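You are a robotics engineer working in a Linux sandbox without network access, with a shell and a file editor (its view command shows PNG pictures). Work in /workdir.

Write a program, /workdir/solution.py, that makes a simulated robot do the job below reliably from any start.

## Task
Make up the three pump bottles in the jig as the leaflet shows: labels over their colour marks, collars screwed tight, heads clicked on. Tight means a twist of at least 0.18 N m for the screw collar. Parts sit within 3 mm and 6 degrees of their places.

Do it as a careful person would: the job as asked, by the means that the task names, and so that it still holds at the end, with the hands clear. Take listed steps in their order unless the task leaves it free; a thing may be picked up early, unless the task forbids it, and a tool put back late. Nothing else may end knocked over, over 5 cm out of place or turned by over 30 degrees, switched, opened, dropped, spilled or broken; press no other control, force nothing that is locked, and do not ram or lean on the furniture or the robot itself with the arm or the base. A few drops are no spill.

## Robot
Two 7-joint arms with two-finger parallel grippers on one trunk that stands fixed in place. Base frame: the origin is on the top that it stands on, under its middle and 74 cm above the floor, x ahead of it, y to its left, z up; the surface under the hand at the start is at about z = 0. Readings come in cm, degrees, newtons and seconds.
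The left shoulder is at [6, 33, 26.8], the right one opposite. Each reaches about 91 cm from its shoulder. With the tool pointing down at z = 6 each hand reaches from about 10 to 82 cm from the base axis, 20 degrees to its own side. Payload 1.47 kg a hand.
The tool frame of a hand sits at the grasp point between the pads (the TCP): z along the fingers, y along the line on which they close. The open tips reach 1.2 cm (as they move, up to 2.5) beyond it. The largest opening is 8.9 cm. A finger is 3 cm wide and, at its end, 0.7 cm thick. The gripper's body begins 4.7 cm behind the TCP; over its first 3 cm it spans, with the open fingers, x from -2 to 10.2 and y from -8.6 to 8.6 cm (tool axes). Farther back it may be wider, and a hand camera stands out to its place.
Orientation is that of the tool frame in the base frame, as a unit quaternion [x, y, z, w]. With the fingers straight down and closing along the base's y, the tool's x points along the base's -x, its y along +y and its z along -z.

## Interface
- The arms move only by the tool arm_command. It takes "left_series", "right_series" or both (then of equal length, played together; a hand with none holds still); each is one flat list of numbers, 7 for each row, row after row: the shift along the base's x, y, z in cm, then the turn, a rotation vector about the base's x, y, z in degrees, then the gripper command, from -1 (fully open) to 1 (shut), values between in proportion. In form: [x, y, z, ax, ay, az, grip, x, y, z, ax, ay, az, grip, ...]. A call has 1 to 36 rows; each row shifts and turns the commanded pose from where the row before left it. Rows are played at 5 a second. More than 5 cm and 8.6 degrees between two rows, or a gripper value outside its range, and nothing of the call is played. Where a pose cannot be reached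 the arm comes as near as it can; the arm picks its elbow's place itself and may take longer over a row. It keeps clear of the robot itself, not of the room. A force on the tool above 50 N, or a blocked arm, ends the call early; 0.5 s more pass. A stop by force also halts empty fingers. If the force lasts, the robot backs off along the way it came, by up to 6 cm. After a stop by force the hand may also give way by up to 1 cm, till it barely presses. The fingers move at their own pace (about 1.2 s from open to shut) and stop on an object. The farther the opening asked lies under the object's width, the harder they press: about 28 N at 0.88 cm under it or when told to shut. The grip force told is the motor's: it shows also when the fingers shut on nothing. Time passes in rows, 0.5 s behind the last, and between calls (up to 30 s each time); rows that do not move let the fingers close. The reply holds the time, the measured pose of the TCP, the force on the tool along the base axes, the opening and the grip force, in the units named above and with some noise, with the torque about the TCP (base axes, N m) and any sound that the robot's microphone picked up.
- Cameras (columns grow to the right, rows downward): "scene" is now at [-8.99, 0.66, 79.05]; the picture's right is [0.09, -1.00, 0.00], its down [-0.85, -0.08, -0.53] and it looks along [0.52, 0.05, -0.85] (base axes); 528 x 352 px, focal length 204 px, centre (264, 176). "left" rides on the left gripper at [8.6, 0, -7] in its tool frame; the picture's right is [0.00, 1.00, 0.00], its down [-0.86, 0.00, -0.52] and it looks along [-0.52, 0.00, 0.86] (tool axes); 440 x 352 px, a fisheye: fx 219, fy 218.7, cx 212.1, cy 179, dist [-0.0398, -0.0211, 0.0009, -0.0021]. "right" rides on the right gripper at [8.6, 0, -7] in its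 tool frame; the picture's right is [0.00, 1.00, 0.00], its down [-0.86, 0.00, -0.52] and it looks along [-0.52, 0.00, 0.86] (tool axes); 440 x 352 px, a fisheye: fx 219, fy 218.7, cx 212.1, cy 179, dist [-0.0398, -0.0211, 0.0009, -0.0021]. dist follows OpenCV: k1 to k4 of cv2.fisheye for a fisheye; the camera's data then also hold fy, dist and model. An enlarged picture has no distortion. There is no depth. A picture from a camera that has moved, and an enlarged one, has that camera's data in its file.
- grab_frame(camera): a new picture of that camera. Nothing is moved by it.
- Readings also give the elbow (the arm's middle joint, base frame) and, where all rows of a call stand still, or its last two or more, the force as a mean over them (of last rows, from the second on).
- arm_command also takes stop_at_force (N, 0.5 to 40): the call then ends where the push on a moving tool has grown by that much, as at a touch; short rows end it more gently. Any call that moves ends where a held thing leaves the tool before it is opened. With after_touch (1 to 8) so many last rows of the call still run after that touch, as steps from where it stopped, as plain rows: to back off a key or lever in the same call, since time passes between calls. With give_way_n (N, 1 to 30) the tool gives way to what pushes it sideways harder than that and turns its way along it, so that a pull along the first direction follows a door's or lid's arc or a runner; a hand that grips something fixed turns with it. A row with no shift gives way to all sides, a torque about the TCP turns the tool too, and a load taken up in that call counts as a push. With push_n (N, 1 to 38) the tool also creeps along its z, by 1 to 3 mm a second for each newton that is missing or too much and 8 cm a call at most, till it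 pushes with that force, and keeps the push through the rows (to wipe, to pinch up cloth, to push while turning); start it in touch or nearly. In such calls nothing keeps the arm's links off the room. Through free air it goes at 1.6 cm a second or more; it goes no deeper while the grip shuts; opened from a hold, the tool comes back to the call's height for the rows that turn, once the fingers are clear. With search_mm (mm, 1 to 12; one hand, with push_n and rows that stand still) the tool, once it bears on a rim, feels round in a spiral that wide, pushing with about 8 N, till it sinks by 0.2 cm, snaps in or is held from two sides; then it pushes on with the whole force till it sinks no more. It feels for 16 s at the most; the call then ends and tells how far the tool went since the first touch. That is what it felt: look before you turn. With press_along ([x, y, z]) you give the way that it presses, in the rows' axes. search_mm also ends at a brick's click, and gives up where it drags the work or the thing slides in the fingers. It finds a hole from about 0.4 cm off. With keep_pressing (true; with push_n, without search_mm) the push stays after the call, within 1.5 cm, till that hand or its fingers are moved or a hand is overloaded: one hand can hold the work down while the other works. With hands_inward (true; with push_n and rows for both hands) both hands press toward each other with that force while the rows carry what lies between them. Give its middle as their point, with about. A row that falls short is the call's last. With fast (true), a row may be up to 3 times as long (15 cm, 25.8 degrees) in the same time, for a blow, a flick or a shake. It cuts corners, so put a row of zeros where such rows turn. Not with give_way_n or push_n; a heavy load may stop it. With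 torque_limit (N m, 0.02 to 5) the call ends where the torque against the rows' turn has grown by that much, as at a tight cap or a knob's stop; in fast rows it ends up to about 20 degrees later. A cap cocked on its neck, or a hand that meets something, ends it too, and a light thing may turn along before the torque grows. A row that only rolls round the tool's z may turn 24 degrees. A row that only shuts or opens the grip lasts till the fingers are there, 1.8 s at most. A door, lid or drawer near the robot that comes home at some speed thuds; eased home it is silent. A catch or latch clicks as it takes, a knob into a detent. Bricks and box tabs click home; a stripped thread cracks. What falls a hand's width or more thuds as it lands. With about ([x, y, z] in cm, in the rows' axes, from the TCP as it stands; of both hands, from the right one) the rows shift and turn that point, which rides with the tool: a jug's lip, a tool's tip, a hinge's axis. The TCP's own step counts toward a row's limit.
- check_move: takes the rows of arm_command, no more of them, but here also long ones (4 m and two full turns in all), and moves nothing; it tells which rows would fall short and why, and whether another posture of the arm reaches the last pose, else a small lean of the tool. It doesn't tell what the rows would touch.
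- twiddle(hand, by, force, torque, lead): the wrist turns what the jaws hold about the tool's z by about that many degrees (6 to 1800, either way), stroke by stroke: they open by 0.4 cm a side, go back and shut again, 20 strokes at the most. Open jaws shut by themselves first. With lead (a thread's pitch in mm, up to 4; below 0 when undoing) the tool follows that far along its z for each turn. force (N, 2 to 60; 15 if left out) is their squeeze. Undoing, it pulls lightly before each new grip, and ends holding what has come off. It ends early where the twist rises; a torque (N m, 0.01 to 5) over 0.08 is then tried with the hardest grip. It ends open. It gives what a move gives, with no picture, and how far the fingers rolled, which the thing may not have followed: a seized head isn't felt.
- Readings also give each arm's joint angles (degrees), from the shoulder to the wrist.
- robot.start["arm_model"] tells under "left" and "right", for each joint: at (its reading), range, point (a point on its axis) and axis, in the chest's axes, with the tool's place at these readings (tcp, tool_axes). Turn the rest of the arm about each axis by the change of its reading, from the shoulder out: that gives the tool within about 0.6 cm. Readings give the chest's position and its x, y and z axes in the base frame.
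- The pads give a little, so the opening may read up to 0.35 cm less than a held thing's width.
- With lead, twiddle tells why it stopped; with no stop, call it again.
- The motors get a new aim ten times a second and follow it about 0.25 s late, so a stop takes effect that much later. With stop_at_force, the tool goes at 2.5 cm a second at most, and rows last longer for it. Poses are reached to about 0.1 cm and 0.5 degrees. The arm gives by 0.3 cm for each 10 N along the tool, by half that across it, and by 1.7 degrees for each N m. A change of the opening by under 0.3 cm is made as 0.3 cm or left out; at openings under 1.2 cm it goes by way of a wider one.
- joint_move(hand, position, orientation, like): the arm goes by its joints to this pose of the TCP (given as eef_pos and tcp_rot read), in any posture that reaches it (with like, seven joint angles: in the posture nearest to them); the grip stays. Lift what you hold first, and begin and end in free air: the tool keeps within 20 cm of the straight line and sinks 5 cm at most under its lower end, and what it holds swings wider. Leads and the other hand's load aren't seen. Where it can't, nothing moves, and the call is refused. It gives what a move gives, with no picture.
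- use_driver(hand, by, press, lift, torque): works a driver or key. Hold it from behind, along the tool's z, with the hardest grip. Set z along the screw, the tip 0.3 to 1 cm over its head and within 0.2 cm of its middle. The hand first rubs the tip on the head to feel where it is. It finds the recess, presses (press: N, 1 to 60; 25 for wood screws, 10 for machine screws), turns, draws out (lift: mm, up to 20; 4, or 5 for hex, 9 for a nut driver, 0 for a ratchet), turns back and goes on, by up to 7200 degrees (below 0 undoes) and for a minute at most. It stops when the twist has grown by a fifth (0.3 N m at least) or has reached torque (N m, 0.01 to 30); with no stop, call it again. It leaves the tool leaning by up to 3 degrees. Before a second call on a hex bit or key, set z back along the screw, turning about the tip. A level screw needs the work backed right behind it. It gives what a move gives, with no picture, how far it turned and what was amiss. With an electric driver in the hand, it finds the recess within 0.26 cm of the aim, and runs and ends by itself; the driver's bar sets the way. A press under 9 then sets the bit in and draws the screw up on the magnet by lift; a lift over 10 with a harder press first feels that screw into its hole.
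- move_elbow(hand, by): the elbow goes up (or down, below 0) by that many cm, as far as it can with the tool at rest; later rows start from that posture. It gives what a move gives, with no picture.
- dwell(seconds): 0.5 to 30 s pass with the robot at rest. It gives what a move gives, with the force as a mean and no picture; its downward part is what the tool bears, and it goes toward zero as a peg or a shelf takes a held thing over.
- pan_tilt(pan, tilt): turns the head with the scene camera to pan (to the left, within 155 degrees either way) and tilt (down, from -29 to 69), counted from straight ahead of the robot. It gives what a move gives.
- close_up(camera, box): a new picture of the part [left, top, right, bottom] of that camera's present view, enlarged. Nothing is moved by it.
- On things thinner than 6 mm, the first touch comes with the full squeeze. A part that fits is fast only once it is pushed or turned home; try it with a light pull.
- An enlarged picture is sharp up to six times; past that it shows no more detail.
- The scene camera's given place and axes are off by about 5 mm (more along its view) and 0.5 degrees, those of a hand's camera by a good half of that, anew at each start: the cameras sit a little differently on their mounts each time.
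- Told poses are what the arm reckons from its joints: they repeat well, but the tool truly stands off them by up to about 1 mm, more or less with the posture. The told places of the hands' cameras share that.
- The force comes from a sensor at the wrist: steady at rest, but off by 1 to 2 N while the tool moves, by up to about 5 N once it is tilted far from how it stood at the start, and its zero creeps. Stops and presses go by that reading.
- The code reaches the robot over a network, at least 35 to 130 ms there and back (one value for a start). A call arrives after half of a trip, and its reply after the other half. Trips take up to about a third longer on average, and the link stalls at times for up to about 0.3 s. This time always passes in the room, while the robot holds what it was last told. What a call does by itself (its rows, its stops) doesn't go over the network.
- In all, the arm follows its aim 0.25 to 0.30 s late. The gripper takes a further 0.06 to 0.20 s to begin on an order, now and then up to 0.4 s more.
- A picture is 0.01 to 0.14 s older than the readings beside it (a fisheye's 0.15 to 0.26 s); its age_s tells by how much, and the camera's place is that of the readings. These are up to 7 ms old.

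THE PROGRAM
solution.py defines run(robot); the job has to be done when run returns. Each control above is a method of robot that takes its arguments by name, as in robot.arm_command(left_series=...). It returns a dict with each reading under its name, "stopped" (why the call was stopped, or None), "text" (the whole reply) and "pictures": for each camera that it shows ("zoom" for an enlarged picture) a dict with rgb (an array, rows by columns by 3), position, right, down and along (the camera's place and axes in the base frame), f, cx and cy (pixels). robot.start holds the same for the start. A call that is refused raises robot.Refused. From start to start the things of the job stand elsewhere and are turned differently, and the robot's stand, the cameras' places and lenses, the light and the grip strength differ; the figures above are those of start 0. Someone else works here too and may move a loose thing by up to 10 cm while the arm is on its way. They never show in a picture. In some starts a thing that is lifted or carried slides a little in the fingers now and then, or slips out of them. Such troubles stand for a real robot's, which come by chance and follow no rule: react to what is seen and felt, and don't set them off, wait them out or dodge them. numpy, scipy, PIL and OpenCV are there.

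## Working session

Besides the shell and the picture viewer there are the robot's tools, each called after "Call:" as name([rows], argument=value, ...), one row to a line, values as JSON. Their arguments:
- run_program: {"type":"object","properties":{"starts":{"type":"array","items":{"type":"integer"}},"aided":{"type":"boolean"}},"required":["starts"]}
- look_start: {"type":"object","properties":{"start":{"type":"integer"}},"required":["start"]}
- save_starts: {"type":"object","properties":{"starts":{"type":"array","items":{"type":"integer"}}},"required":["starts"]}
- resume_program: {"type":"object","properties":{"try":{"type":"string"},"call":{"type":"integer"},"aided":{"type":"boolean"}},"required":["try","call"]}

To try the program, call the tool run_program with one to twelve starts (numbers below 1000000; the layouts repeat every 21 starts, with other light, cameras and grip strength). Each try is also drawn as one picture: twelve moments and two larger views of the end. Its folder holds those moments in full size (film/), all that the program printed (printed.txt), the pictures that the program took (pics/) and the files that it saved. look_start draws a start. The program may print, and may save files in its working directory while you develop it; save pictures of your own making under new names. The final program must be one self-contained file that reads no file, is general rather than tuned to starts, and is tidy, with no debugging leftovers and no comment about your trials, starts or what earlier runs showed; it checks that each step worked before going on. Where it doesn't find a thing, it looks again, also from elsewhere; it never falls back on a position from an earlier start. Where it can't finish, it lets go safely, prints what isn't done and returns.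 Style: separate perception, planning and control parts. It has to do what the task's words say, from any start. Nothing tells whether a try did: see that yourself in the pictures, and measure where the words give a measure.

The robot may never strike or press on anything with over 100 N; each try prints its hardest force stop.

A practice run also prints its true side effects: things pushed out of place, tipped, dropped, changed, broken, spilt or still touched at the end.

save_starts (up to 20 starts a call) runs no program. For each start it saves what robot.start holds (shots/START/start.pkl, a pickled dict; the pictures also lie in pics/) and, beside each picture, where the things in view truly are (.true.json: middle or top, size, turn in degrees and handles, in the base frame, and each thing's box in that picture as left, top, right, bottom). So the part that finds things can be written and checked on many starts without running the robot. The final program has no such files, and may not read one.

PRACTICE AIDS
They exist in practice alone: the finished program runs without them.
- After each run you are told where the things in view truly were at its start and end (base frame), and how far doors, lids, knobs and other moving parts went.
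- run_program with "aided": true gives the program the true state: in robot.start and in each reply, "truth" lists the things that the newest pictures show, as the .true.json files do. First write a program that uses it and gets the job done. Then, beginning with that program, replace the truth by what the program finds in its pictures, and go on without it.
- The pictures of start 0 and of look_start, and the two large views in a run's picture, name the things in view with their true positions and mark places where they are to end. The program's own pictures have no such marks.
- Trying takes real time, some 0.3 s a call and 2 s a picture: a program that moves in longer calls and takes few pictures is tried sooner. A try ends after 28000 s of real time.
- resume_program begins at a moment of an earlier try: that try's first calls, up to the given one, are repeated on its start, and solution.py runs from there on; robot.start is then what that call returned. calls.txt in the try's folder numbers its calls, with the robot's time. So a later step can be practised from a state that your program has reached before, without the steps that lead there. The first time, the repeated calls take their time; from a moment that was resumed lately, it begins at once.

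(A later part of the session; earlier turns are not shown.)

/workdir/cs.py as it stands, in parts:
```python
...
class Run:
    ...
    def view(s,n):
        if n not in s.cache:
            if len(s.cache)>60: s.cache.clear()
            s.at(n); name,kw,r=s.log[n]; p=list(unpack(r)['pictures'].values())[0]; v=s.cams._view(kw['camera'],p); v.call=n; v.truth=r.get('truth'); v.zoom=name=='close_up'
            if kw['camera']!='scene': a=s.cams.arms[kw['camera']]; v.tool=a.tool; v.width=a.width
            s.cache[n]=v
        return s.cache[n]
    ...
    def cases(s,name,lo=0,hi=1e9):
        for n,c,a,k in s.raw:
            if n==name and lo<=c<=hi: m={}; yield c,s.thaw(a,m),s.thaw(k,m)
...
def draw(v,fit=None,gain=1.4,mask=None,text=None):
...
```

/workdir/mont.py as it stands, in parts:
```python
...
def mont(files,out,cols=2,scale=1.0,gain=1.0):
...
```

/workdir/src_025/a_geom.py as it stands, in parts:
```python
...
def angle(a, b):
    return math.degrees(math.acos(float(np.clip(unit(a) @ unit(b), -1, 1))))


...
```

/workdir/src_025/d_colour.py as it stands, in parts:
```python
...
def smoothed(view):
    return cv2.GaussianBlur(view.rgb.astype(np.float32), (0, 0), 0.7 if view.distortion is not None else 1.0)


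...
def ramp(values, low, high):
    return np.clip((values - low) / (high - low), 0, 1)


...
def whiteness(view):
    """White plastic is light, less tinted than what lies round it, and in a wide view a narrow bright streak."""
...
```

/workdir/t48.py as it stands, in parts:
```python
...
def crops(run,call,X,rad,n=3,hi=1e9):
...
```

```bash
cd /workdir; cat src/q_skills.py src/r_job.py
```

```text
# ---------------------------------------------------------------------------------------------
# Skills: the single steps of the job.
# ---------------------------------------------------------------------------------------------

def spiral(step, rings):
    """Level offsets round a point, the nearest first."""
    return [np.zeros(3)] + [ring * step * level(60 * k / ring) for ring in range(1, rings + 1) for k in range(6 * ring)]


class Skills:
    SQUEEZE = 0.95
    TIGHT, STILL_TIGHT, LEAD = 0.3, 0.25, 3.0
    HARDEST_PRESS, GIVE = 38.0, 0.06
    FAR_OFF = 5.0
    POCKET_PLAY, LONGEST_TURN = 2.0, 110.0

    def __init__(self, eyes, handling):
        self.eyes, self.handling = eyes, handling
        self.mover, self.world = eyes.mover, eyes.world

    def pick(self, part, station, hold):
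        """Grasps a part and lifts it above the other parts."""
        arm, (high, ready, *_) = station.arm, station.poses
        self.mover.go(station)
        arm.set_opening(hold.opening)
        try:
            self._approach(arm, ready, part)
            self.eyes.confirm(arm, part)
            _, ready, grasp, lifted = self.handling.pick_course(part, hold)
            arm.place(ready)
            self.handling.failed_grasps.append(grasp)
            short = self._approach(arm, grasp, part)
            self._grip(arm, hold.width, part)
            self.handling.failed_grasps.pop()
        except Setback:
            arm.set_opening(hold.opening)
            arm.move(ready)
            arm.move(high)
            raise
        self.world.parts.remove(part)
        arm.held, arm.hold = part, hold.moved(drawn_back(hold.tool, short))
        arm.move(lifted)

    @staticmethod
    def _approach(arm, goal, part):
        """Moves the fingers gently toward a part; returns by how much a touch has kept them short of `goal`."""
        touched = arm.touch(goal, 5, step=0.5)
        short = max((goal[:3, 3] - arm.tool[:3, 3]) @ goal[:3, 2], 0.0) * touched
        if short > -BRUSHING:
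            raise Setback(f"the hand met something on its way to the {part.name}", part.middle)
        return short

    def _grip(self, arm, width, part):
        arm.set_opening(width - self.SQUEEZE)
        print("grip", part.name, width, arm.width)  # DEV
        if abs(arm.width - width) > 0.35:
            raise Setback(f"the fingers have not got the {part.name} as they should", part.middle)

    def put(self, arm, goals):
        """Takes the held part to one of the goals and lets it go there."""
        part = arm.held
        self.eyes.measure_hold(arm)
        found = self.handling.put_station(arm, part, arm.hold, goals)
        if not found:
            raise Setback(f"the {part.name} cannot be put down as it is held")
        station, goal = found
        self.mover.go(station)
        self.eyes.measure_hold(arm)
        if goal.pocket is not None:
            goal = goal.moved(self.eyes.aim(arm, goal.pocket))
        above, release, clear, away = self.handling.put_course(part, arm.hold, goal)
        if gap(release, station.poses[1])[1] > 8:
            raise Setback(f"the {part.name} has turned in the fingers")
        clicks = arm.link.clicks
        try:
            if goal.pocket is None:
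                self._set_down(arm, above, release, goal)
            else:
                self._fit_on(arm, above, release, goal)
        except Setback:
            arm.move(shifted(arm.tool, (above[2, 3] - arm.tool[2, 3]) * UP))
            raise
        offset = arm.tool[:3, 3] - release[:3, 3]
        arm.set_opening(arm.hold.width + RELEASE)
        arm.held = None
        part = Part(part.kind, goal.rest, part.colour, goal.propped, goal.pocket)
        part.fast = part.kind is HEAD and arm.link.clicks > clicks
        self.world.parts.append(part)
        arm.move(shifted(clear, offset), step=0.8)
        arm.move(shifted(away, offset))

    @staticmethod
    def _set_down(arm, above, release, goal):
        arm.move(above)
        arm.move(shifted(release, 2 * UP))
        arm.touch(shifted(release, -0.5 * UP * (goal.fall == 0)), 4, step=0.25)
        print("set down", arm.tool[2, 3] - release[2, 3])  # DEV
        if arm.tool[2, 3] - release[2, 3] > 1.0:
            raise Setback(f"something is under the {arm.held.name}")

    def _fit_on(self, arm, above, release, goal):
        """Lowers the held part onto its seat; where it meets a rim, tries again a little to the side."""
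        kind = arm.held.kind
        arm.move(above)
        height = max(kind.entry - goal.fall, 0)
        foot = apply(inverse(arm.hold.tool), kind.bottom * UP)
        for offset in spiral(0.15, 2):
            arm.place(shifted(release, offset + (height + 0.6) * UP), foot)
            height = self._sink(arm, shifted(release, offset), goal.fall)
            if height < kind.caught:
                return
            if height > self.FAR_OFF:
                break
            arm.move(shifted(arm.tool, 0.6 * UP))
        raise Setback(f"the {arm.held.name} does not go into its place")

    def _sink(self, arm, release, fall):
        """Pushes the held part down, the harder as long as it yields; returns how far above `release` it ends."""
        kind, height = arm.held.kind, math.inf
        for force in kind.pushes:
            arm.touch(shifted(release, -(0.3 + self.GIVE * force) * UP * (fall == 0)), force, step=0.3)
            before, height = height, arm.tool[2, 3] - release[2, 3]
            print("fit", arm.held.name, (arm.tool - release)[:2, 3], force, round(height, 2), arm.force)  # DEV
            if not kind.caught / 2 < height < min(max(before - 0.03, 1.5 * kind.caught), self.FAR_OFF):
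                break
        return height

    @contextlib.contextmanager
    def _over(self, part, depth, opening, yaws=range(0, 360, 15), rolls=()):
        """Brings a hand straight over a mounted part, and lifts it away afterwards.

        Yields the arm and the tool pose in which the finger tips are `depth` below the part's top.
        """
        height = part.T[2, 3] + part.kind.top - depth + finger_reach(opening)
        station = self.handling.overhead_station(part, height, yaws, rolls, opening)
        if not station:
            raise Setback(f"no hand can get over the {part.name}")
        arm, work = station.arm, station.poses[1].copy()
        self.mover.go(station)
        arm.set_opening(opening)
        self.eyes.confirm(arm, part)
        work[:2, 3] = part.T[:2, 3]
        try:
            arm.place(shifted(work, (depth + 1) * UP))
            yield arm, work
        finally:
            if abs(arm.opening - opening) > 0.3:
                arm.set_opening(opening)
            arm.move(shifted(arm.tool, 7 * UP))

    def screw(self, collar):
        """Turns a collar down till the twist tells that it is tight."""
        with self._over(collar, 1.35, COLLAR.width + 1.5, rolls=(125, 0, -125, 0)) as (arm, work):
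            self._approach(arm, work, collar)
            self._grip(arm, COLLAR.width, collar)
            arm.touch(shifted(work, -1.0 * UP), 4, step=0.2)
            print("collar touch", arm.tool[2, 3] - work[2, 3])  # DEV
            if not any(arm.twiddle(720, self.TIGHT, self.LEAD) for _ in range(3)):
                raise Setback("the collar does not get tight")

    def retighten(self, collar, head):
        """Turns a collar on as far as the spout above it lets the fingers; tells whether it is tight."""
        spout, stroke = bearing(head.T[:3, 0]), 36
        yaws = (spout + stroke / 2, spout + stroke / 2 + 180)
        with self._over(collar, 1.0, COLLAR.width + 1.5, yaws, [-stroke]) as (arm, work):
            self._approach(arm, work, collar)
            self._grip(arm, COLLAR.width, collar)
            reply = arm.play([(0, 0, 0, 0, 0, -1)] * stroke, torque_limit=self.STILL_TIGHT)
            print("retighten", round(gap(arm.tool, work)[1], 1), reply["stopped"], reply[arm.name + "_wrist_torque"])  # DEV
            arm.roll(self.POCKET_PLAY)
            return "torque" in (reply["stopped"] or "")

    def press(self, head):
        """Pushes a head home with the tips of the shut fingers, which roll to and fro so that it does not jam."""
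        rolling = [(0, 0, 0, 0, 0, roll) for roll in (5, 5, -5, -5, -5, -5, 5, 5)]
        with self._over(head, 0, 0, rolls=(10, -10, 0)) as (arm, work):
            if not arm.touch(shifted(work, -1.0 * UP), 3, step=0.2):
                raise Setback("the head is not on its stem", head.middle)
            print("head touch", arm.tool[2, 3] - work[2, 3])  # DEV
            unloaded, clicks, depth = arm.force[2], arm.link.clicks, 0.0
            for _ in range(12):
                push = arm.force[2] - unloaded
                step = np.clip(self.GIVE * (self.HARDEST_PRESS - push), 0, 0.35)
                drift = np.clip(work[:2, 3] - arm.tool[:2, 3], -0.1, 0.1)
                arm.play([(*drift, -step, 0, 0, 0), *rolling * int(push > 10), np.zeros(6), np.zeros(6)])
                depth += step
                print("  press", arm.tool[:3, 3] - work[:3, 3], arm.force)  # DEV
                if arm.link.clicks > clicks:
                    break
            rise = arm.tool[2, 3] - finger_reach(0) - HEAD.top - self.world.seat(HEAD, head.pocket)[2, 3]
            arm.play([(0, 0, (depth + 0.5) / 6, 0, 0, 0)] * 6)
            print("pressed", round(rise, 2), arm.link.clicks - clicks)  # DEV
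            if arm.link.clicks == clicks and rise > 0.15:
                raise Setback("the head does not click home")

    def turn_spout(self, head):
        """Turns a head that is home toward the front, and leaves its bottle in the middle of its play."""
        spout = bearing(head.T[:3, 0])
        front = bearing(self.world.seat(HEAD, head.pocket)[:3, 0])
        planned = np.clip(wrap(front - spout), -self.LONGEST_TURN, self.LONGEST_TURN)
        with self._over(head, 1.15, HEAD.width + 1.4, (spout, spout + 180), [planned]) as (arm, work):
            self._approach(arm, work, head)
            self._grip(arm, HEAD.width, head)
            degrees = planned + wrap(spout - bearing(head.T[:3, 0]))
            play = math.copysign(self.POCKET_PLAY, degrees)
            arm.roll(degrees + play)
            arm.roll(-play)
            head.T = pose(turn(UP, degrees) @ head.T[:3, :3], head.T[:3, 3])


# ---------------------------------------------------------------------------------------------
# The job: the leaflet's steps in their order.
# ---------------------------------------------------------------------------------------------

class Job:
    MOST_STEPS, MOST_REPEATS, MOST_SETBACKS, TRIES_AS_PLANNED = 200, 6, 50, 2
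    SEATED, UPRIGHT, FACING = 0.25, 6.0, 3.0

    def __init__(self, robot):
        self.link = Link(robot)
        self.arms = [Arm(self.link, name) for name in ("left", "right")]
        cameras = Cameras(self.link, self.arms)
        self.world = cameras.find_world()
        planner = Planner(self.world, self.arms)
        self.mover, self.handling = Mover(planner), Handling(planner)
        self.eyes = Eyes(cameras, self.mover)
        self.skills = Skills(self.eyes, self.handling)
        self.setbacks = collections.Counter()
        self.errand, self.tries = [], 0
        self.jolted = set(range(len(POCKET_PLACES)))

    def do(self):
        for arm in self.arms:
            self.attempt(self.eyes.calibrate, arm)
        self.attempt(self.eyes.read_marks)
        if not any(self.attempt(self.advance) for _ in range(self.MOST_STEPS)):
            raise Stuck("the work does not come to an end")

    def attempt(self, step, *arguments):
        """Repeats a step till it goes through, unless there are too many setbacks."""
        while True:
            try:
                return step(*arguments)
            except Setback as setback:
                self.take_stock(setback)
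                occasion = str(setback), sum(part.pocket is not None for part in self.world.parts)
                self.setbacks[occasion] += 1
                if self.setbacks[occasion] > self.MOST_REPEATS or self.setbacks.total() > self.MOST_SETBACKS:
                    raise Stuck(str(setback)) from None

    def take_stock(self, setback):
        """Notes what a setback has made uncertain."""
        print(f"Setback: {setback}.")
        self.link.call("dwell", seconds=1.0)
        if setback.near is not None:
            self.world.unsettle(setback.near)
        for arm in self.arms:
            if arm.held and not arm.holding:
                self.world.unsettle(apply(arm.held_pose, arm.held.kind.middle))
                arm.held = None

    def advance(self):
        """Takes the next step of the job; tells whether none was left."""
        holder = next((arm for arm in self.arms if arm.held), None)
        if holder:
            self.skills.put(holder, self.destinations(holder))
        elif not self.world.surveyed:
            self.eyes.survey()
        else:
            return not (any(self.work_on(kind) for kind in STACK) or self.try_collars())
        return False

    def destinations(self, arm):
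        """Where the held part is to go: as planned; failing that, back to where it was; failing that, anywhere."""
        self.tries += 1
        if self.tries <= self.TRIES_AS_PLANNED:
            return self.errand
        back = [Goal(arm.held.T, 0, 2, propped=arm.held.propped)] * (self.tries == self.TRIES_AS_PLANNED + 1)
        return back + self.handling.refuges(arm.held, arm.held_pose[:3, :3])

    def work_on(self, kind):
        """Takes the next step with the parts of one kind; tells whether there was one."""
        world = self.world
        mounted = [part for part in world.parts if part.kind is kind and part.pocket is not None]
        perched = next((part for part in mounted if kind.perch and not part.fast), None)
        unchecked = [part for part in mounted if not part.checked and not world.covered(part)]
        if perched:
            self.fasten(perched)
        elif world.loose(kind):
            self.fetch(world.loose(kind))
        elif world.vacant(kind):
            world.surveyed = False
            raise Setback(f"one {kind.name} is not to be found")
        elif unchecked:
            self.check(unchecked)
        else:
            return False
        return True

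    def fetch(self, parts):
        """Picks up one of the parts; first those that block a pocket or lie awkwardly."""
        for part in sorted(parts, key=lambda p: (not (p.kind is BOTTLE and p.propped), p.tilt < 35, -p.middle[1])):
            if not self.eyes.locate(part):
                raise Setback(f"the {part.name} is no longer where it was", part.middle)
            plan = self.handling.plan(part, [k for k in self.world.vacant(part.kind) if self.world.suits(part, k)])
            if plan:
                station, hold, goals = plan
                print("plan", part.name, part.T[:3, 3], round(part.tilt), station.arm.name, "cost %.1f w %.1f pitch %.0f" % (station.cost, hold.width, angle(hold.tool[:3, 2], -UP)), "mount" if goals[0].pocket is not None else "stage")  # DEV
                self.errand, self.tries = goals, 0
                return self.skills.pick(part, station, hold)
        raise Setback(f"no {parts[0].kind.name} can be grasped")

    def fasten(self, part):
        """Screws a collar tight or presses a head home; where that fails, looks how the part sits."""
        self.jolted.add(part.pocket)
        try:
            (self.skills.screw if part.kind is COLLAR else self.skills.press)(part)
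        except Setback:
            self.check([part])
            raise
        part.T[2, 3] = self.world.seat(part.kind, part.pocket)[2, 3]
        part.fast, part.checked = True, False

    def check(self, parts):
        """Looks whether mounted parts sit as they should, and has those that do not done again."""
        self.eyes.inspect(parts)
        for part in parts:
            kind, seat = part.kind, self.world.seat(part.kind, part.pocket)
            rise, askew = part.T[2, 3] - seat[2, 3], abs(wrap(bearing(part.T[:3, 0]) - bearing(seat[:3, 0])))
            if rise > self.SEATED or part.tilt > self.UPRIGHT or kind is BOTTLE and askew > 45:
                print(f"The {part.name} does not sit right.")
                part.fast = False
                if not kind.perch or rise > kind.perch + kind.caught + self.SEATED or part.tilt > 2 * self.UPRIGHT:
                    part.pocket = None
            elif kind is HEAD and part.fast and askew > self.FACING:
                if askew > 15:
                    self.jolted.add(part.pocket)
                self.skills.turn_spout(part)
            else:
                part.checked = True
                self.world.line_up(part)

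    def try_collars(self):
        """Makes sure of the collars, which work on a head can shake loose; tells whether there was one to try."""
        pockets = sorted(self.jolted)
        for pocket in pockets:
            head = self.world.mounted(HEAD, pocket)
            head.checked = False
            if self.skills.retighten(self.world.mounted(COLLAR, pocket), head):
                self.jolted.remove(pocket)
        return bool(pockets)

    def withdraw(self):
        """Lays down what is still held and takes the hands away."""
        for arm in sorted(self.arms * 3, key=lambda arm: not arm.held):
            try:
                if arm.holding:
                    self.tries = max(self.tries, self.TRIES_AS_PLANNED)
                    self.skills.put(arm, self.destinations(arm))
                if arm not in self.mover.resting:
                    self.mover.park(arm)
            except Setback as setback:
                self.take_stock(setback)

    def undone(self):
        """The names of the parts that are not known to be mounted as they should."""
        names = []
        for pocket, side in enumerate(("left", "middle", "right")):
            for kind in STACK:
                part = self.world.mounted(kind, pocket)
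                if not part or kind.perch and not part.fast or not (part.checked or self.world.covered(part)):
                    names.append(f"the {side} {kind.name}")
        return names


def run(robot):
    try:
        job = Job(robot)
    except (Setback, Stuck) as reason:
        print(f"Nothing is done: {reason}.")
        return
    try:
        job.do()
    except Stuck as reason:
        print(f"Giving up: {reason}.")
    job.withdraw()
    print(f"Not done: {', '.join(job.undone())}." if job.undone() else "All three bottles are made up.")
```

```bash
cd /workdir; cat cs.py ed.py lib.py t48.py t47.py t39.py t44.py t32.py; ls runs | tail -30; df -h . | tail -1
```

```text
# recorded perception cases
from lib import *
KIND={k.name:k for k in STACK}
class Run:
    def __init__(s,run):
        s.run=run; s.log=[e for e in readlog(run) if e[0]!='note']; s.st=unpack(s.log[0][2]); s.link=Link(Stub(s.st)); s.arms=[Arm(s.link,h) for h in('left','right')]; s.cams=Cameras(s.link,s.arms); s.cache={}
        s.raw=[]
        with open(f'/workdir/runs/{run}/cases.pkl','rb') as f:
            while True:
                try: s.raw.append(pickle.load(f))
                except EOFError: break
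    def at(s,n):
        k=n
        while not isinstance(s.log[k][2],dict) or 'time' not in s.log[k][2]: k-=1
        s.link.readings.update(s.log[k][2])
    def view(s,n):
        if n not in s.cache:
            if len(s.cache)>60: s.cache.clear()
            s.at(n); name,kw,r=s.log[n]; p=list(unpack(r)['pictures'].values())[0]; v=s.cams._view(kw['camera'],p); v.call=n; v.truth=r.get('truth'); v.zoom=name=='close_up'
            if kw['camera']!='scene': a=s.cams.arms[kw['camera']]; v.tool=a.tool; v.width=a.width
            s.cache[n]=v
        return s.cache[n]
    def thaw(s,x,m):
        if isinstance(x,tuple):
            if x[0]=='@view': v=s.view(x[1]); v.camera.correction,v.camera.white=x[2],x[3]; return v
            if x[0]=='@part':
                if x[6] not in m: p=m[x[6]]=Part(KIND[x[1]],x[3].copy(),x[2]); p.pocket,p.fast=x[4],x[5]; p.propped=x[7] if len(x)>7 else (p.pocket is not None or p.kind is INSERT and p.tilt<20)
                return m[x[6]]
            if x[0]=='@thing': return Thing(x[1],KIND[x[1]].pieces,x[2])
            if x[0]=='@world': w=World(x[1],x[2]); w.marks=x[3]; w.parts=s.thaw(x[4],m); w.doubt=0; w.surveyed=True; return w
        if isinstance(x,list): return [s.thaw(v,m) for v in x]
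        if isinstance(x,dict): return {k:s.thaw(v,m) for k,v in x.items()}
        return x
    def cases(s,name,lo=0,hi=1e9):
        for n,c,a,k in s.raw:
            if n==name and lo<=c<=hi: m={}; yield c,s.thaw(a,m),s.thaw(k,m)
def truth_near(v,name,X):
    key={'bottle':'refill','head':'pump head'}.get(name,name); c=[t for t in v.truth or [] if key in t['name']]
    return min(c,key=lambda t:math.dist(t['centre'],X)) if c else None
def centre_of(kind,T): return apply(T,kind.middle+((1.05,0,0) if kind is HEAD else 0))
def draw(v,fit=None,gain=1.4,mask=None,text=None):
    im=np.clip(bgr(v)*gain,0,255).astype(np.uint8)
    if mask is not None: im[cv2.morphologyEx(mask,cv2.MORPH_GRADIENT,np.ones((2,2),np.uint8))>0]=(255,255,0)
    for e in fit.edges if fit else []:
        if e.view is v:
            for p,t,s in zip(v.project(apply(fit.T,e.points)),e.targets,e.strength):
                cv2.circle(im,tuple(np.rint(t).astype(int)),1,(0,int(255*s),int(255*(1-s))),-1); cv2.circle(im,tuple(np.rint(p).astype(int)),1,(255,0,255),-1)
    if text: cv2.putText(im,text,(4,16),0,.5,(0,255,255),1)
    return im
def state(run,call):
    """planner state at a call of a run"""
    R=Run(run); w=None; held=None
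    for n,c,a,k in R.raw:
        if c<=call and n in('refit','measure','candidates'): w=(c,a)
        if c<=call and n=='fit_in_hand': held=(c,a)
    a=R.thaw(w[1],{}); world=a[0]; h=R.thaw(held[1],{}) if held else None
    R.at(call); pl=Planner(world,R.arms)
    if h and call-held[0]<12:
        part,T,v,tool,wd=h; arm=R.cams.arms[v.camera.name]
        if abs(arm.width-wd)<.4:
            arm.held,arm.hold=part,Hold(inverse(T)@tool,wd,wd+1.8,0)
            world.parts=[p for p in world.parts if not(p.name==part.name and np.allclose(p.T,part.T))]
    return R,world,pl,Handling(pl)
def sub(f,a,b,n=1):
    f=f if '/' in f or f.endswith('.py') else __import__('glob').glob('/workdir/src/%s*.py'%f)[0]
    s=open(f).read(); assert a in s,(f,a); open(f,'w').write(s.replace(a,b) if n==0 else s.replace(a,b,n))
def span(f,a,b,new):
    """replace from marker a up to (not including) marker b (None = end)"""
    f=f if '/' in f or f.endswith('.py') else __import__('glob').glob('/workdir/src/%s*.py'%f)[0]
    s=open(f).read(); i=s.index(a); j=len(s) if b is None else s.index(b,i+1); open(f,'w').write(s[:i]+new+s[j:])
import glob,pickle,json,sys,time
exec(''.join(open(f).read() for f in sorted(glob.glob('/workdir/src/*.py'))))
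from mont import mont
np.set_printoptions(precision=2,suppress=True,linewidth=170)
def P(f): return pickle.load(open(f,'rb'))
def readlog(run):
    out=[]
    with open(f'/workdir/runs/{run}/log.pkl','rb') as f:
        while True:
            try: e=pickle.load(f)
            except EOFError: break
            out.append(e)
    return out
def unpack(r):
    r=dict(r)
    if r.get('pictures'): r['pictures']={k:dict(p,rgb=cv2.imdecode(np.frombuffer(p['rgb'],np.uint8),1)) for k,p in r['pictures'].items()}
    return r
class Stub:
    Refused=Exception
    def __init__(s,st): s.start=st
class Data:
    """all views of a run: .views list with .note .truth .tool .call"""
    def __init__(s,run):
        log=readlog(run); s.run=run; st=unpack(log[0][2]); s.link=Link(Stub(st)); s.arms=[Arm(s.link,h) for h in('left','right')]; s.cams=Cameras(s.link,s.arms)
        s.views=[]; note=('start',); s.truth={}; n=0
        for k,(name,kw,r) in enumerate(log):
            if name=='note': note=kw; continue
            n+=name!='start'
            if isinstance(r,str): continue
            r=unpack(r); s.link.readings.update(r)
            for t in r.get('truth',[]): s.truth[(t['name'],tuple(np.round(t['centre'])))]=t
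            for c,p in (r.get('pictures') or {}).items():
                cam=kw['camera'] if c=='zoom' else c
                v=s.cams._view(cam,p); v.note=note; v.zoom=c=='zoom'; v.truth=r.get('truth'); v.call=n; v.time=s.link.readings['time']
                v.tool=s.cams.arms[cam].tool if cam!='scene' else None; v.width=s.cams.arms[cam].width if cam!='scene' else None
                s.views.append(v)
        s.truth=list(s.truth.values())
    def sel(s,note=None,cam=None,zoom=None): return [v for v in s.views if (note is None or v.note[0]==note) and (cam is None or v.camera.name==cam) and (zoom is None or v.zoom==zoom)]
def bgr(v): return np.ascontiguousarray(v.rgb[...,::-1])
# best recorded views of a true place after a call: run call x y z radius n
from cs import *
def crops(run,call,X,rad,n=3,hi=1e9):
    R=Run(run); X=np.array(X,float); L=[]
    for k in range(call,min(len(R.log),call+260,int(hi))):
        if R.log[k][0] in('close_up','grab_frame'):
            v=R.view(k); px=v.project(X)
            if v.inside(px[None])[0] and v.local(X)[2]>3 and not v.robot_mask()[int(px[1]),int(px[0])]: L.append((v.scale(X),k,px,draw(v,gain=1.2)))
    out=[]
    for s,k,px,im in sorted(L,key=lambda l:-l[0])[:n]:
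        z=150/(s*rad); M=np.array([[z,0,150-z*px[0]],[0,z,150-z*px[1]]]); c=cv2.warpAffine(im,M,(300,300),flags=cv2.INTER_CUBIC); cv2.putText(c,'%s %d %.0f'%(run[-2:],k,s),(3,14),0,.5,(0,255,255),1); out.append(c)
    return out+[np.zeros((300,300,3),np.uint8)]*(n-len(out))
if __name__=='__main__':
  ims=[]
  for a in [('025_start73',316,(38.4,-.3,6.2),9),('025_start68',651,(39.5,-12.3,6.2),9),('025_start80',325,(45,-8.7,4.5),9),('025_start64',680,(52.8,-3.2,1.1),9),('025_start70',460,(46.1,-7.1,5.7),9),('025_start76',564,(45.3,-13.9,1.8),6),('025_start81',601,(40.9,9.3,6.2),6),('025_start63',253,(69,32.2,2.2),9)]: ims+=crops(*a)
  mont(ims,'v/a.png',6)
# synthetic dropped parts: planning coverage
from cs import *
from t11 import desc
R,W,pl,H=state(sys.argv[1],int(sys.argv[2])); kind=KIND[sys.argv[3]]; mode=sys.argv[4]; rng=np.random.default_rng(int(sys.argv[6]) if len(sys.argv)>6 else 0)
part=W.loose(kind)[0]; n=0
while n<int(sys.argv[5]):
    if mode=='gutter':
        x,y=rng.uniform(14.1,15.2),rng.uniform(-20,20); Rr=W.bench[:3,:3]@turn(UP,rng.choice([0,180])+rng.uniform(-3,3))@kind.rests[0][0]
        part.T=kind.laid(Rr,apply(W.bench,(x,y,0)))
    else:
        x,y=rng.uniform(-20,13),rng.uniform(-28,34); Rr=turn(UP,rng.uniform(0,360))@kind.rests[rng.integers(len(kind.rests))][0]
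        if mode=='behind': x=rng.uniform(5,13)
        part.T=kind.laid(Rr,W.grounded(apply(W.bench,np.array([x,y,0.]))))
        if part.middle[2]>5: continue
        pts=part.points(); sp=np.column_stack([pts,np.zeros(len(pts))])
        if pl.space([part]).clearance(sp[None])[0]<-.03: continue
    n+=1; part.propped=False; H.detours=0; t0=time.process_time(); f=H.plan(part,[k for k in W.vacant(kind) if W.suits(part,k)])
    print('%.1f %.1f tilt %d yaw %d:'%(x,y,part.tilt,bearing(part.T[:3,2])),f and desc(part,f[0],f[1],H.put_station(f[0].arm,part,f[1],f[2])),'%.0fs'%(time.process_time()-t0))
from lib import *
run,y=sys.argv[1],float(sys.argv[2]); 
h="left"; log=[e for e in readlog(run) if e[0]!='note']
for a in sys.argv[3:]:
  lo,hi=map(int,a.split('-'))
  for n in range(lo,hi+1):
    name,kw,r=log[n]
    if not isinstance(r,dict) or 'time' not in r: continue
    s={t['name'].split()[-1][:3]:(t['yaw'],t['tilt'],t['centre'][2]) for t in r.get('truth') or [] if abs(t['centre'][1]-y)<1.3 and 7<t['centre'][2]<18.5 and 'leaf' not in t['name']}
    h=kw.get('hand') or ('left' if 'left_series' in kw else 'right' if 'right_series' in kw else h)
    rows=np.array(kw.get(h+'_series',[0]*7)).reshape(-1,7)
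    print(n,name[:6],h[0],rows[:,[2,5]].sum(0).round(1),kw.get('stop_at_force'),r.get(h+'_grip_width'),r[h+'_force'][2],r[h+'_wrist_torque'][2],s,r.get('heard') or '')
from cs import *
R,W,pl,H=state('024_start46',427)
part=W.loose(INSERT)[0]; print(apply(inverse(W.bench),part.T[:3,3]), part.T[:3,2])
own=Space([Thing('i',INSERT.pieces,pose())])
sp={n:Space([t for t in W.obstacles() if t.name in names and t is not part]) for n,names in dict(ground=('table','board'),leaf=('leaflet',),rest=('jig','rack','pink bottle','green bottle','blue bottle','insert')).items()}
for grip in INSERT.grips:
  tools,pitches,costs,groups=ways_to_hold(INSERT,grip)
  o=own.clearance(carried(tools,hand_spheres(grip.width+.5))); k=np.flatnonzero((o>.1)&((part.T@tools)[:,2,2]<-.22)); print('grip',grip.width,len(tools),len(k),(o[k]>.2).sum())
  for spare in(.9,.55):
    room=hand_room(grip.width,grip.width+spare); hands=carried(part.T@tools[k],room)
    g={n:s.clearance(hands) for n,s in sp.items()}; m=np.min(list(g.values()),axis=0)
    for j in np.argsort(-m)[:4]:
        T=part.T@tools[k[j]]; print('  spare',spare,'pitch',pitches[k[j]],'z',T[:3,2],'own %.2f'%o[k[j]],{n:round(v[j],2) for n,v in g.items()},'tip',apply(tools[k[j]],(0,0,finger_reach(grip.width))))
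from cs import *
R=Run(sys.argv[1]); ims=[]
for n in map(int,sys.argv[2:]):
    v=R.view(n); ims.append(draw(v,text=str(n)))
mont(ims,'v/a.png',min(3,len(ims)))
023_start21
023_start3
023_start4
023_start5
023_start7
023_start8
024_start41
024_start43
024_start44
024_start46
024_start48
024_start53
024_start54
024_start56
024_start57
024_start58
024_start60
024_start61
025_start63
025_start64
025_start66
025_start68
025_start70
025_start71
025_start72
025_start73
025_start76
025_start78
025_start80
025_start81
/dev/vda        252G  6.7G   75G   9% /
```

```bash
cd /workdir; python3 - <<'E'
from t48 import *
ims=[]
for a in [('025_start73',316,(38.4,-.3,6.2),9),('025_start68',651,(39.5,-12.3,6.2),9),('025_start80',325,(45,-8.7,4.5),9)]: ims+=crops(*a,n=5)
mont(ims,'v/a.png',5)
E
grep -E "candidate|locate|Setback|DROP" runs/025_start73/log.txt | tail -40
```

```text
1172 1752 locate insert (0.24, array([0.3 , 0.12, 0.29]), array([43.18,  6.52,  6.16]), 84)
1172 1752 candidate insert 0.22 [34.87 -2.76  6.16] None
1180 1765 locate insert (0.21, array([0.1 , 0.32]), array([34.87, -2.87,  6.17]), 84)
1184 1770 locate insert (0.16, array([0.05, 0.1 , 0.32]), array([34.87, -2.85,  6.17]), 84)
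1184 1770 candidate insert 0.21 [37.2  -8.69  6.15] None
1219 1818 candidate insert 0.31 [54.47 18.26  0.86] None
1226 1833 locate insert (0.21, array([0.19, 0.23]), array([54.56, 17.4 ,  0.87]), 84)
1229 1838 locate insert (0.18, array([0.21, 0.2 , 0.15]), array([54.61, 17.13,  0.87]), 84)
1229 1838 candidate insert 0.23 [43.09 12.58  6.16] None
1236 1847 locate insert (0.26, array([0.26]), array([43.  , 11.82,  6.17]), 84)
1240 1853 locate insert (0.23, array([0.2 , 0.26]), array([42.86, 12.62,  6.17]), 84)
1240 1853 candidate insert 0.22 [35.15 12.18  6.16] None
1247 1862 locate insert (0.18, array([0.24, 0.12]), array([35.01, 12.5 ,  6.16]), 84)
1250 1866 locate insert (0.14, array([0.23, 0.06, 0.12]), array([35.01, 12.5 ,  6.16]), 84)
1250 1866 candidate insert 0.21 [42.91 -2.33  6.16] None
1250 1866 Setback: one insert is not to be found.
1286 1919 candidate insert 0.35 [54.39 16.55  0.86] None
1296 1941 locate insert (0.22, array([0.25, 0.2 ]), array([54.57, 17.34,  0.87]), 84)
1302 1951 locate insert (0.19, array([0.22, 0.21, 0.14]), array([54.58, 17.29,  0.87]), 84)
1302 1951 candidate insert 0.3 [37.87  8.01  6.17] None
1309 1960 locate insert (0.26, array([0.25, 0.28]), array([38.92,  6.9 ,  5.48]), 87)
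1313 1966 locate insert (0.26, array([0.25, 0.28]), array([38.92,  6.9 ,  5.48]), 87)
1313 1966 candidate insert 0.26 [42.98 12.13  6.16] None
1320 1974 locate insert (0.33, array([0.33]), array([43.26,  7.25,  6.17]), 84)
1324 1979 locate insert (0.27, array([0.29, 0.24]), array([43.12,  7.63,  6.16]), 84)
1324 1979 candidate insert 0.25 [42.96 -2.23  6.16] None
1332 1991 locate insert (0.3, array([0.3]), array([43.2 ,  1.01,  6.17]), 84)
1335 1995 locate insert (0.28, array([0.37, 0.21]), array([42.82,  2.1 ,  6.17]), 84)
1335 1995 candidate insert 0.23 [34.89 -2.78  6.16] None
1343 2006 locate insert (0.2, array([0.31, 0.09]), array([34.88, -2.88,  6.17]), 84)
1347 2011 locate insert (0.15, array([0.04, 0.31, 0.09]), array([34.88, -2.86,  6.17]), 84)
1347 2011 candidate insert 0.22 [37.36 -8.51  6.16] None
1356 2024 locate insert (0.15, array([0.13, 0.17]), array([40.92, -8.12,  6.17]), 84)
1362 2034 locate insert (0.11, array([0.11, 0.06, 0.15]), array([37.45, -8.24,  6.16]), 84)
1362 2034 candidate insert 0.12 [45.98 37.86 12.11] None
1398 2083 candidate insert 0.32 [54.53 18.28  0.87] None
1405 2098 locate insert (0.2, array([0.2 , 0.21]), array([54.73, 17.39,  0.86]), 84)
1408 2102 locate insert (0.18, array([0.2 , 0.14, 0.2 ]), array([54.61, 15.72,  0.87]), 84)
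1408 2102 candidate insert 0.21 [43.03  2.42  6.16] None
1408 2102 Setback: one insert is not to be found.
```

View /workdir/v/a.png

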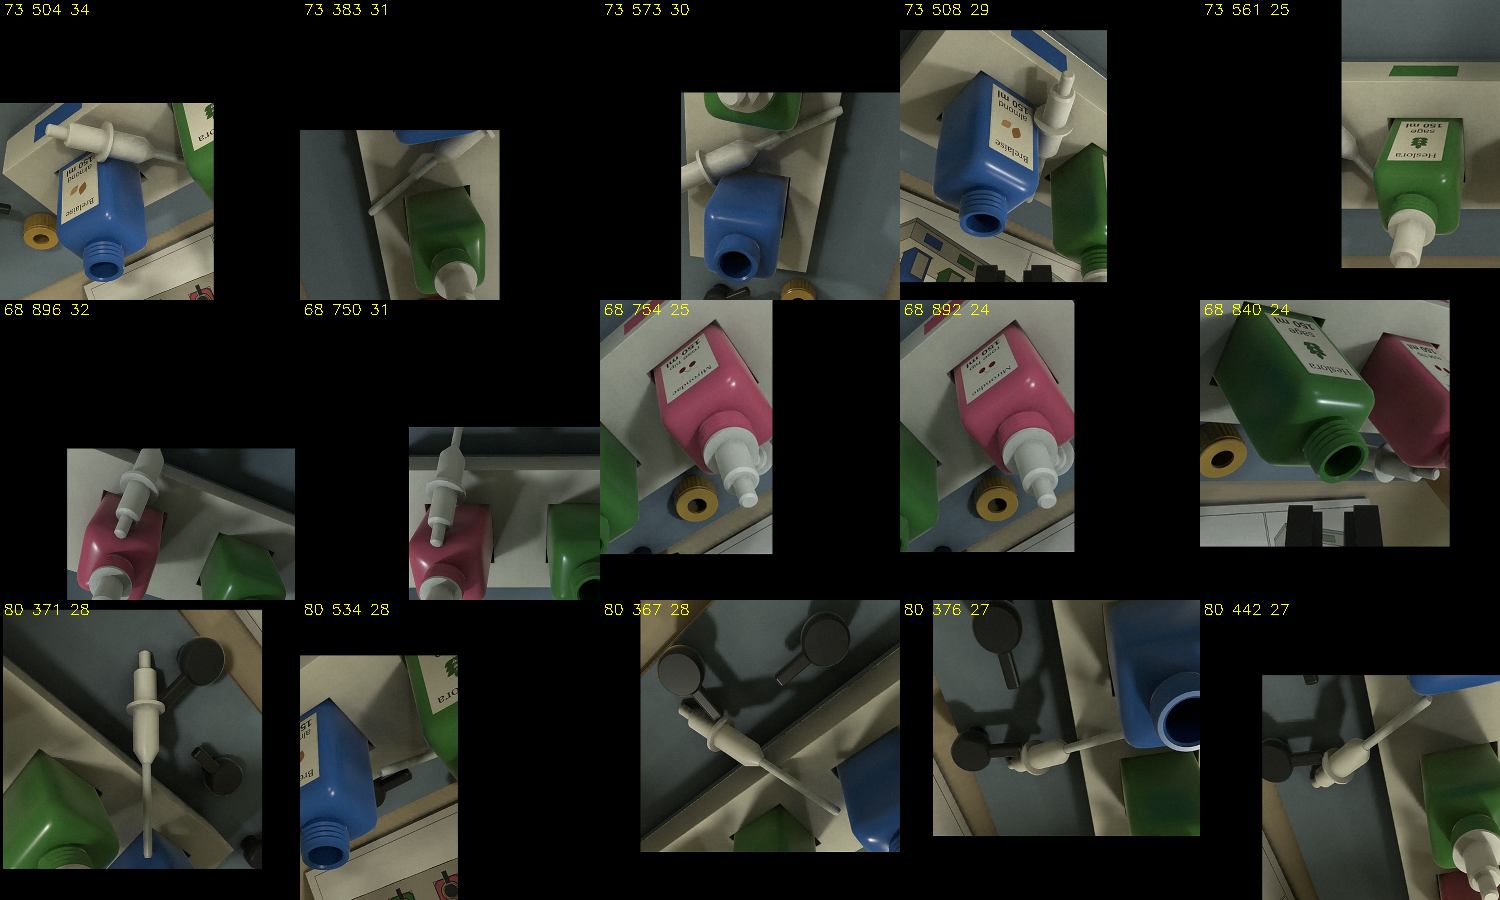

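```bash
cd /workdir; cat > t50.py <<'E'
from cs import *
@cached
def edge_field(view):
    logs = np.log(smoothed(view) + 6)
    gx, gy = (cv2.Sobel(logs, cv2.CV_32F, *d, scale=1 / 8) for d in ((1, 0), (0, 1)))
    field = ((gx + 1j * gy) ** 2).mean(axis=2)
    power = np.abs(field)
    crest = ramp(power / (cv2.dilate(power, np.ones((3, 3), np.uint8)) + 1e-9), 0.5, 0.9)
    field *= crest / (power + 0.015 ** 2)
    return np.dstack([field.real, field.imag])
if __name__=='__main__':
    ims=[]
    for run,ns in [('025_start73',(573,383,320)),('025_start68',(750,)),('025_start80',(367,))]:
        R=Run(run); next(R.cases('candidates',300))
        for n in ns:
            while R.log[n][0] not in('close_up','grab_frame'): n+=1
            v=R.view(n); 
            for c,a,k in R.cases('candidates',n): break
            f=edge_field(v); z=f[...,0]+1j*f[...,1]
            hsv=np.dstack([np.angle(z)%(2*np.pi)*90/np.pi,np.full(z.shape,255),np.abs(z)*255]).astype(np.uint8)
            ims+=[draw(v,text=str(n)),cv2.cvtColor(hsv,cv2.COLOR_HSV2BGR),cv2.cvtColor(np.uint8(whiteness(v)*255),cv2.COLOR_GRAY2BGR)]
    mont(ims[:12],'v/a.png',3)
E
python3 t50.py; cat mont.py
```

```text
import sys,cv2,numpy as np
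def mont(files,out,cols=2,scale=1.0,gain=1.0):
    ims=[cv2.imread(f) if isinstance(f,str) else f for f in files]
    h=max(i.shape[0] for i in ims); w=max(i.shape[1] for i in ims)
    rows=(len(ims)+cols-1)//cols
    M=np.zeros((rows*h,cols*w,3),np.uint8)
    for k,i in enumerate(ims):
        M[(k//cols)*h:(k//cols)*h+i.shape[0],(k%cols)*w:(k%cols)*w+i.shape[1]]=i
    if gain!=1: M=np.clip(M.astype(np.float32)*gain,0,255).astype(np.uint8)
    if scale!=1: M=cv2.resize(M,None,fx=scale,fy=scale,interpolation=cv2.INTER_CUBIC if scale>1 else cv2.INTER_AREA)
    cv2.imwrite(out,M)
if __name__=='__main__':
    mont(sys.argv[5:],sys.argv[1],int(sys.argv[2]),float(sys.argv[3]),float(sys.argv[4]))
```

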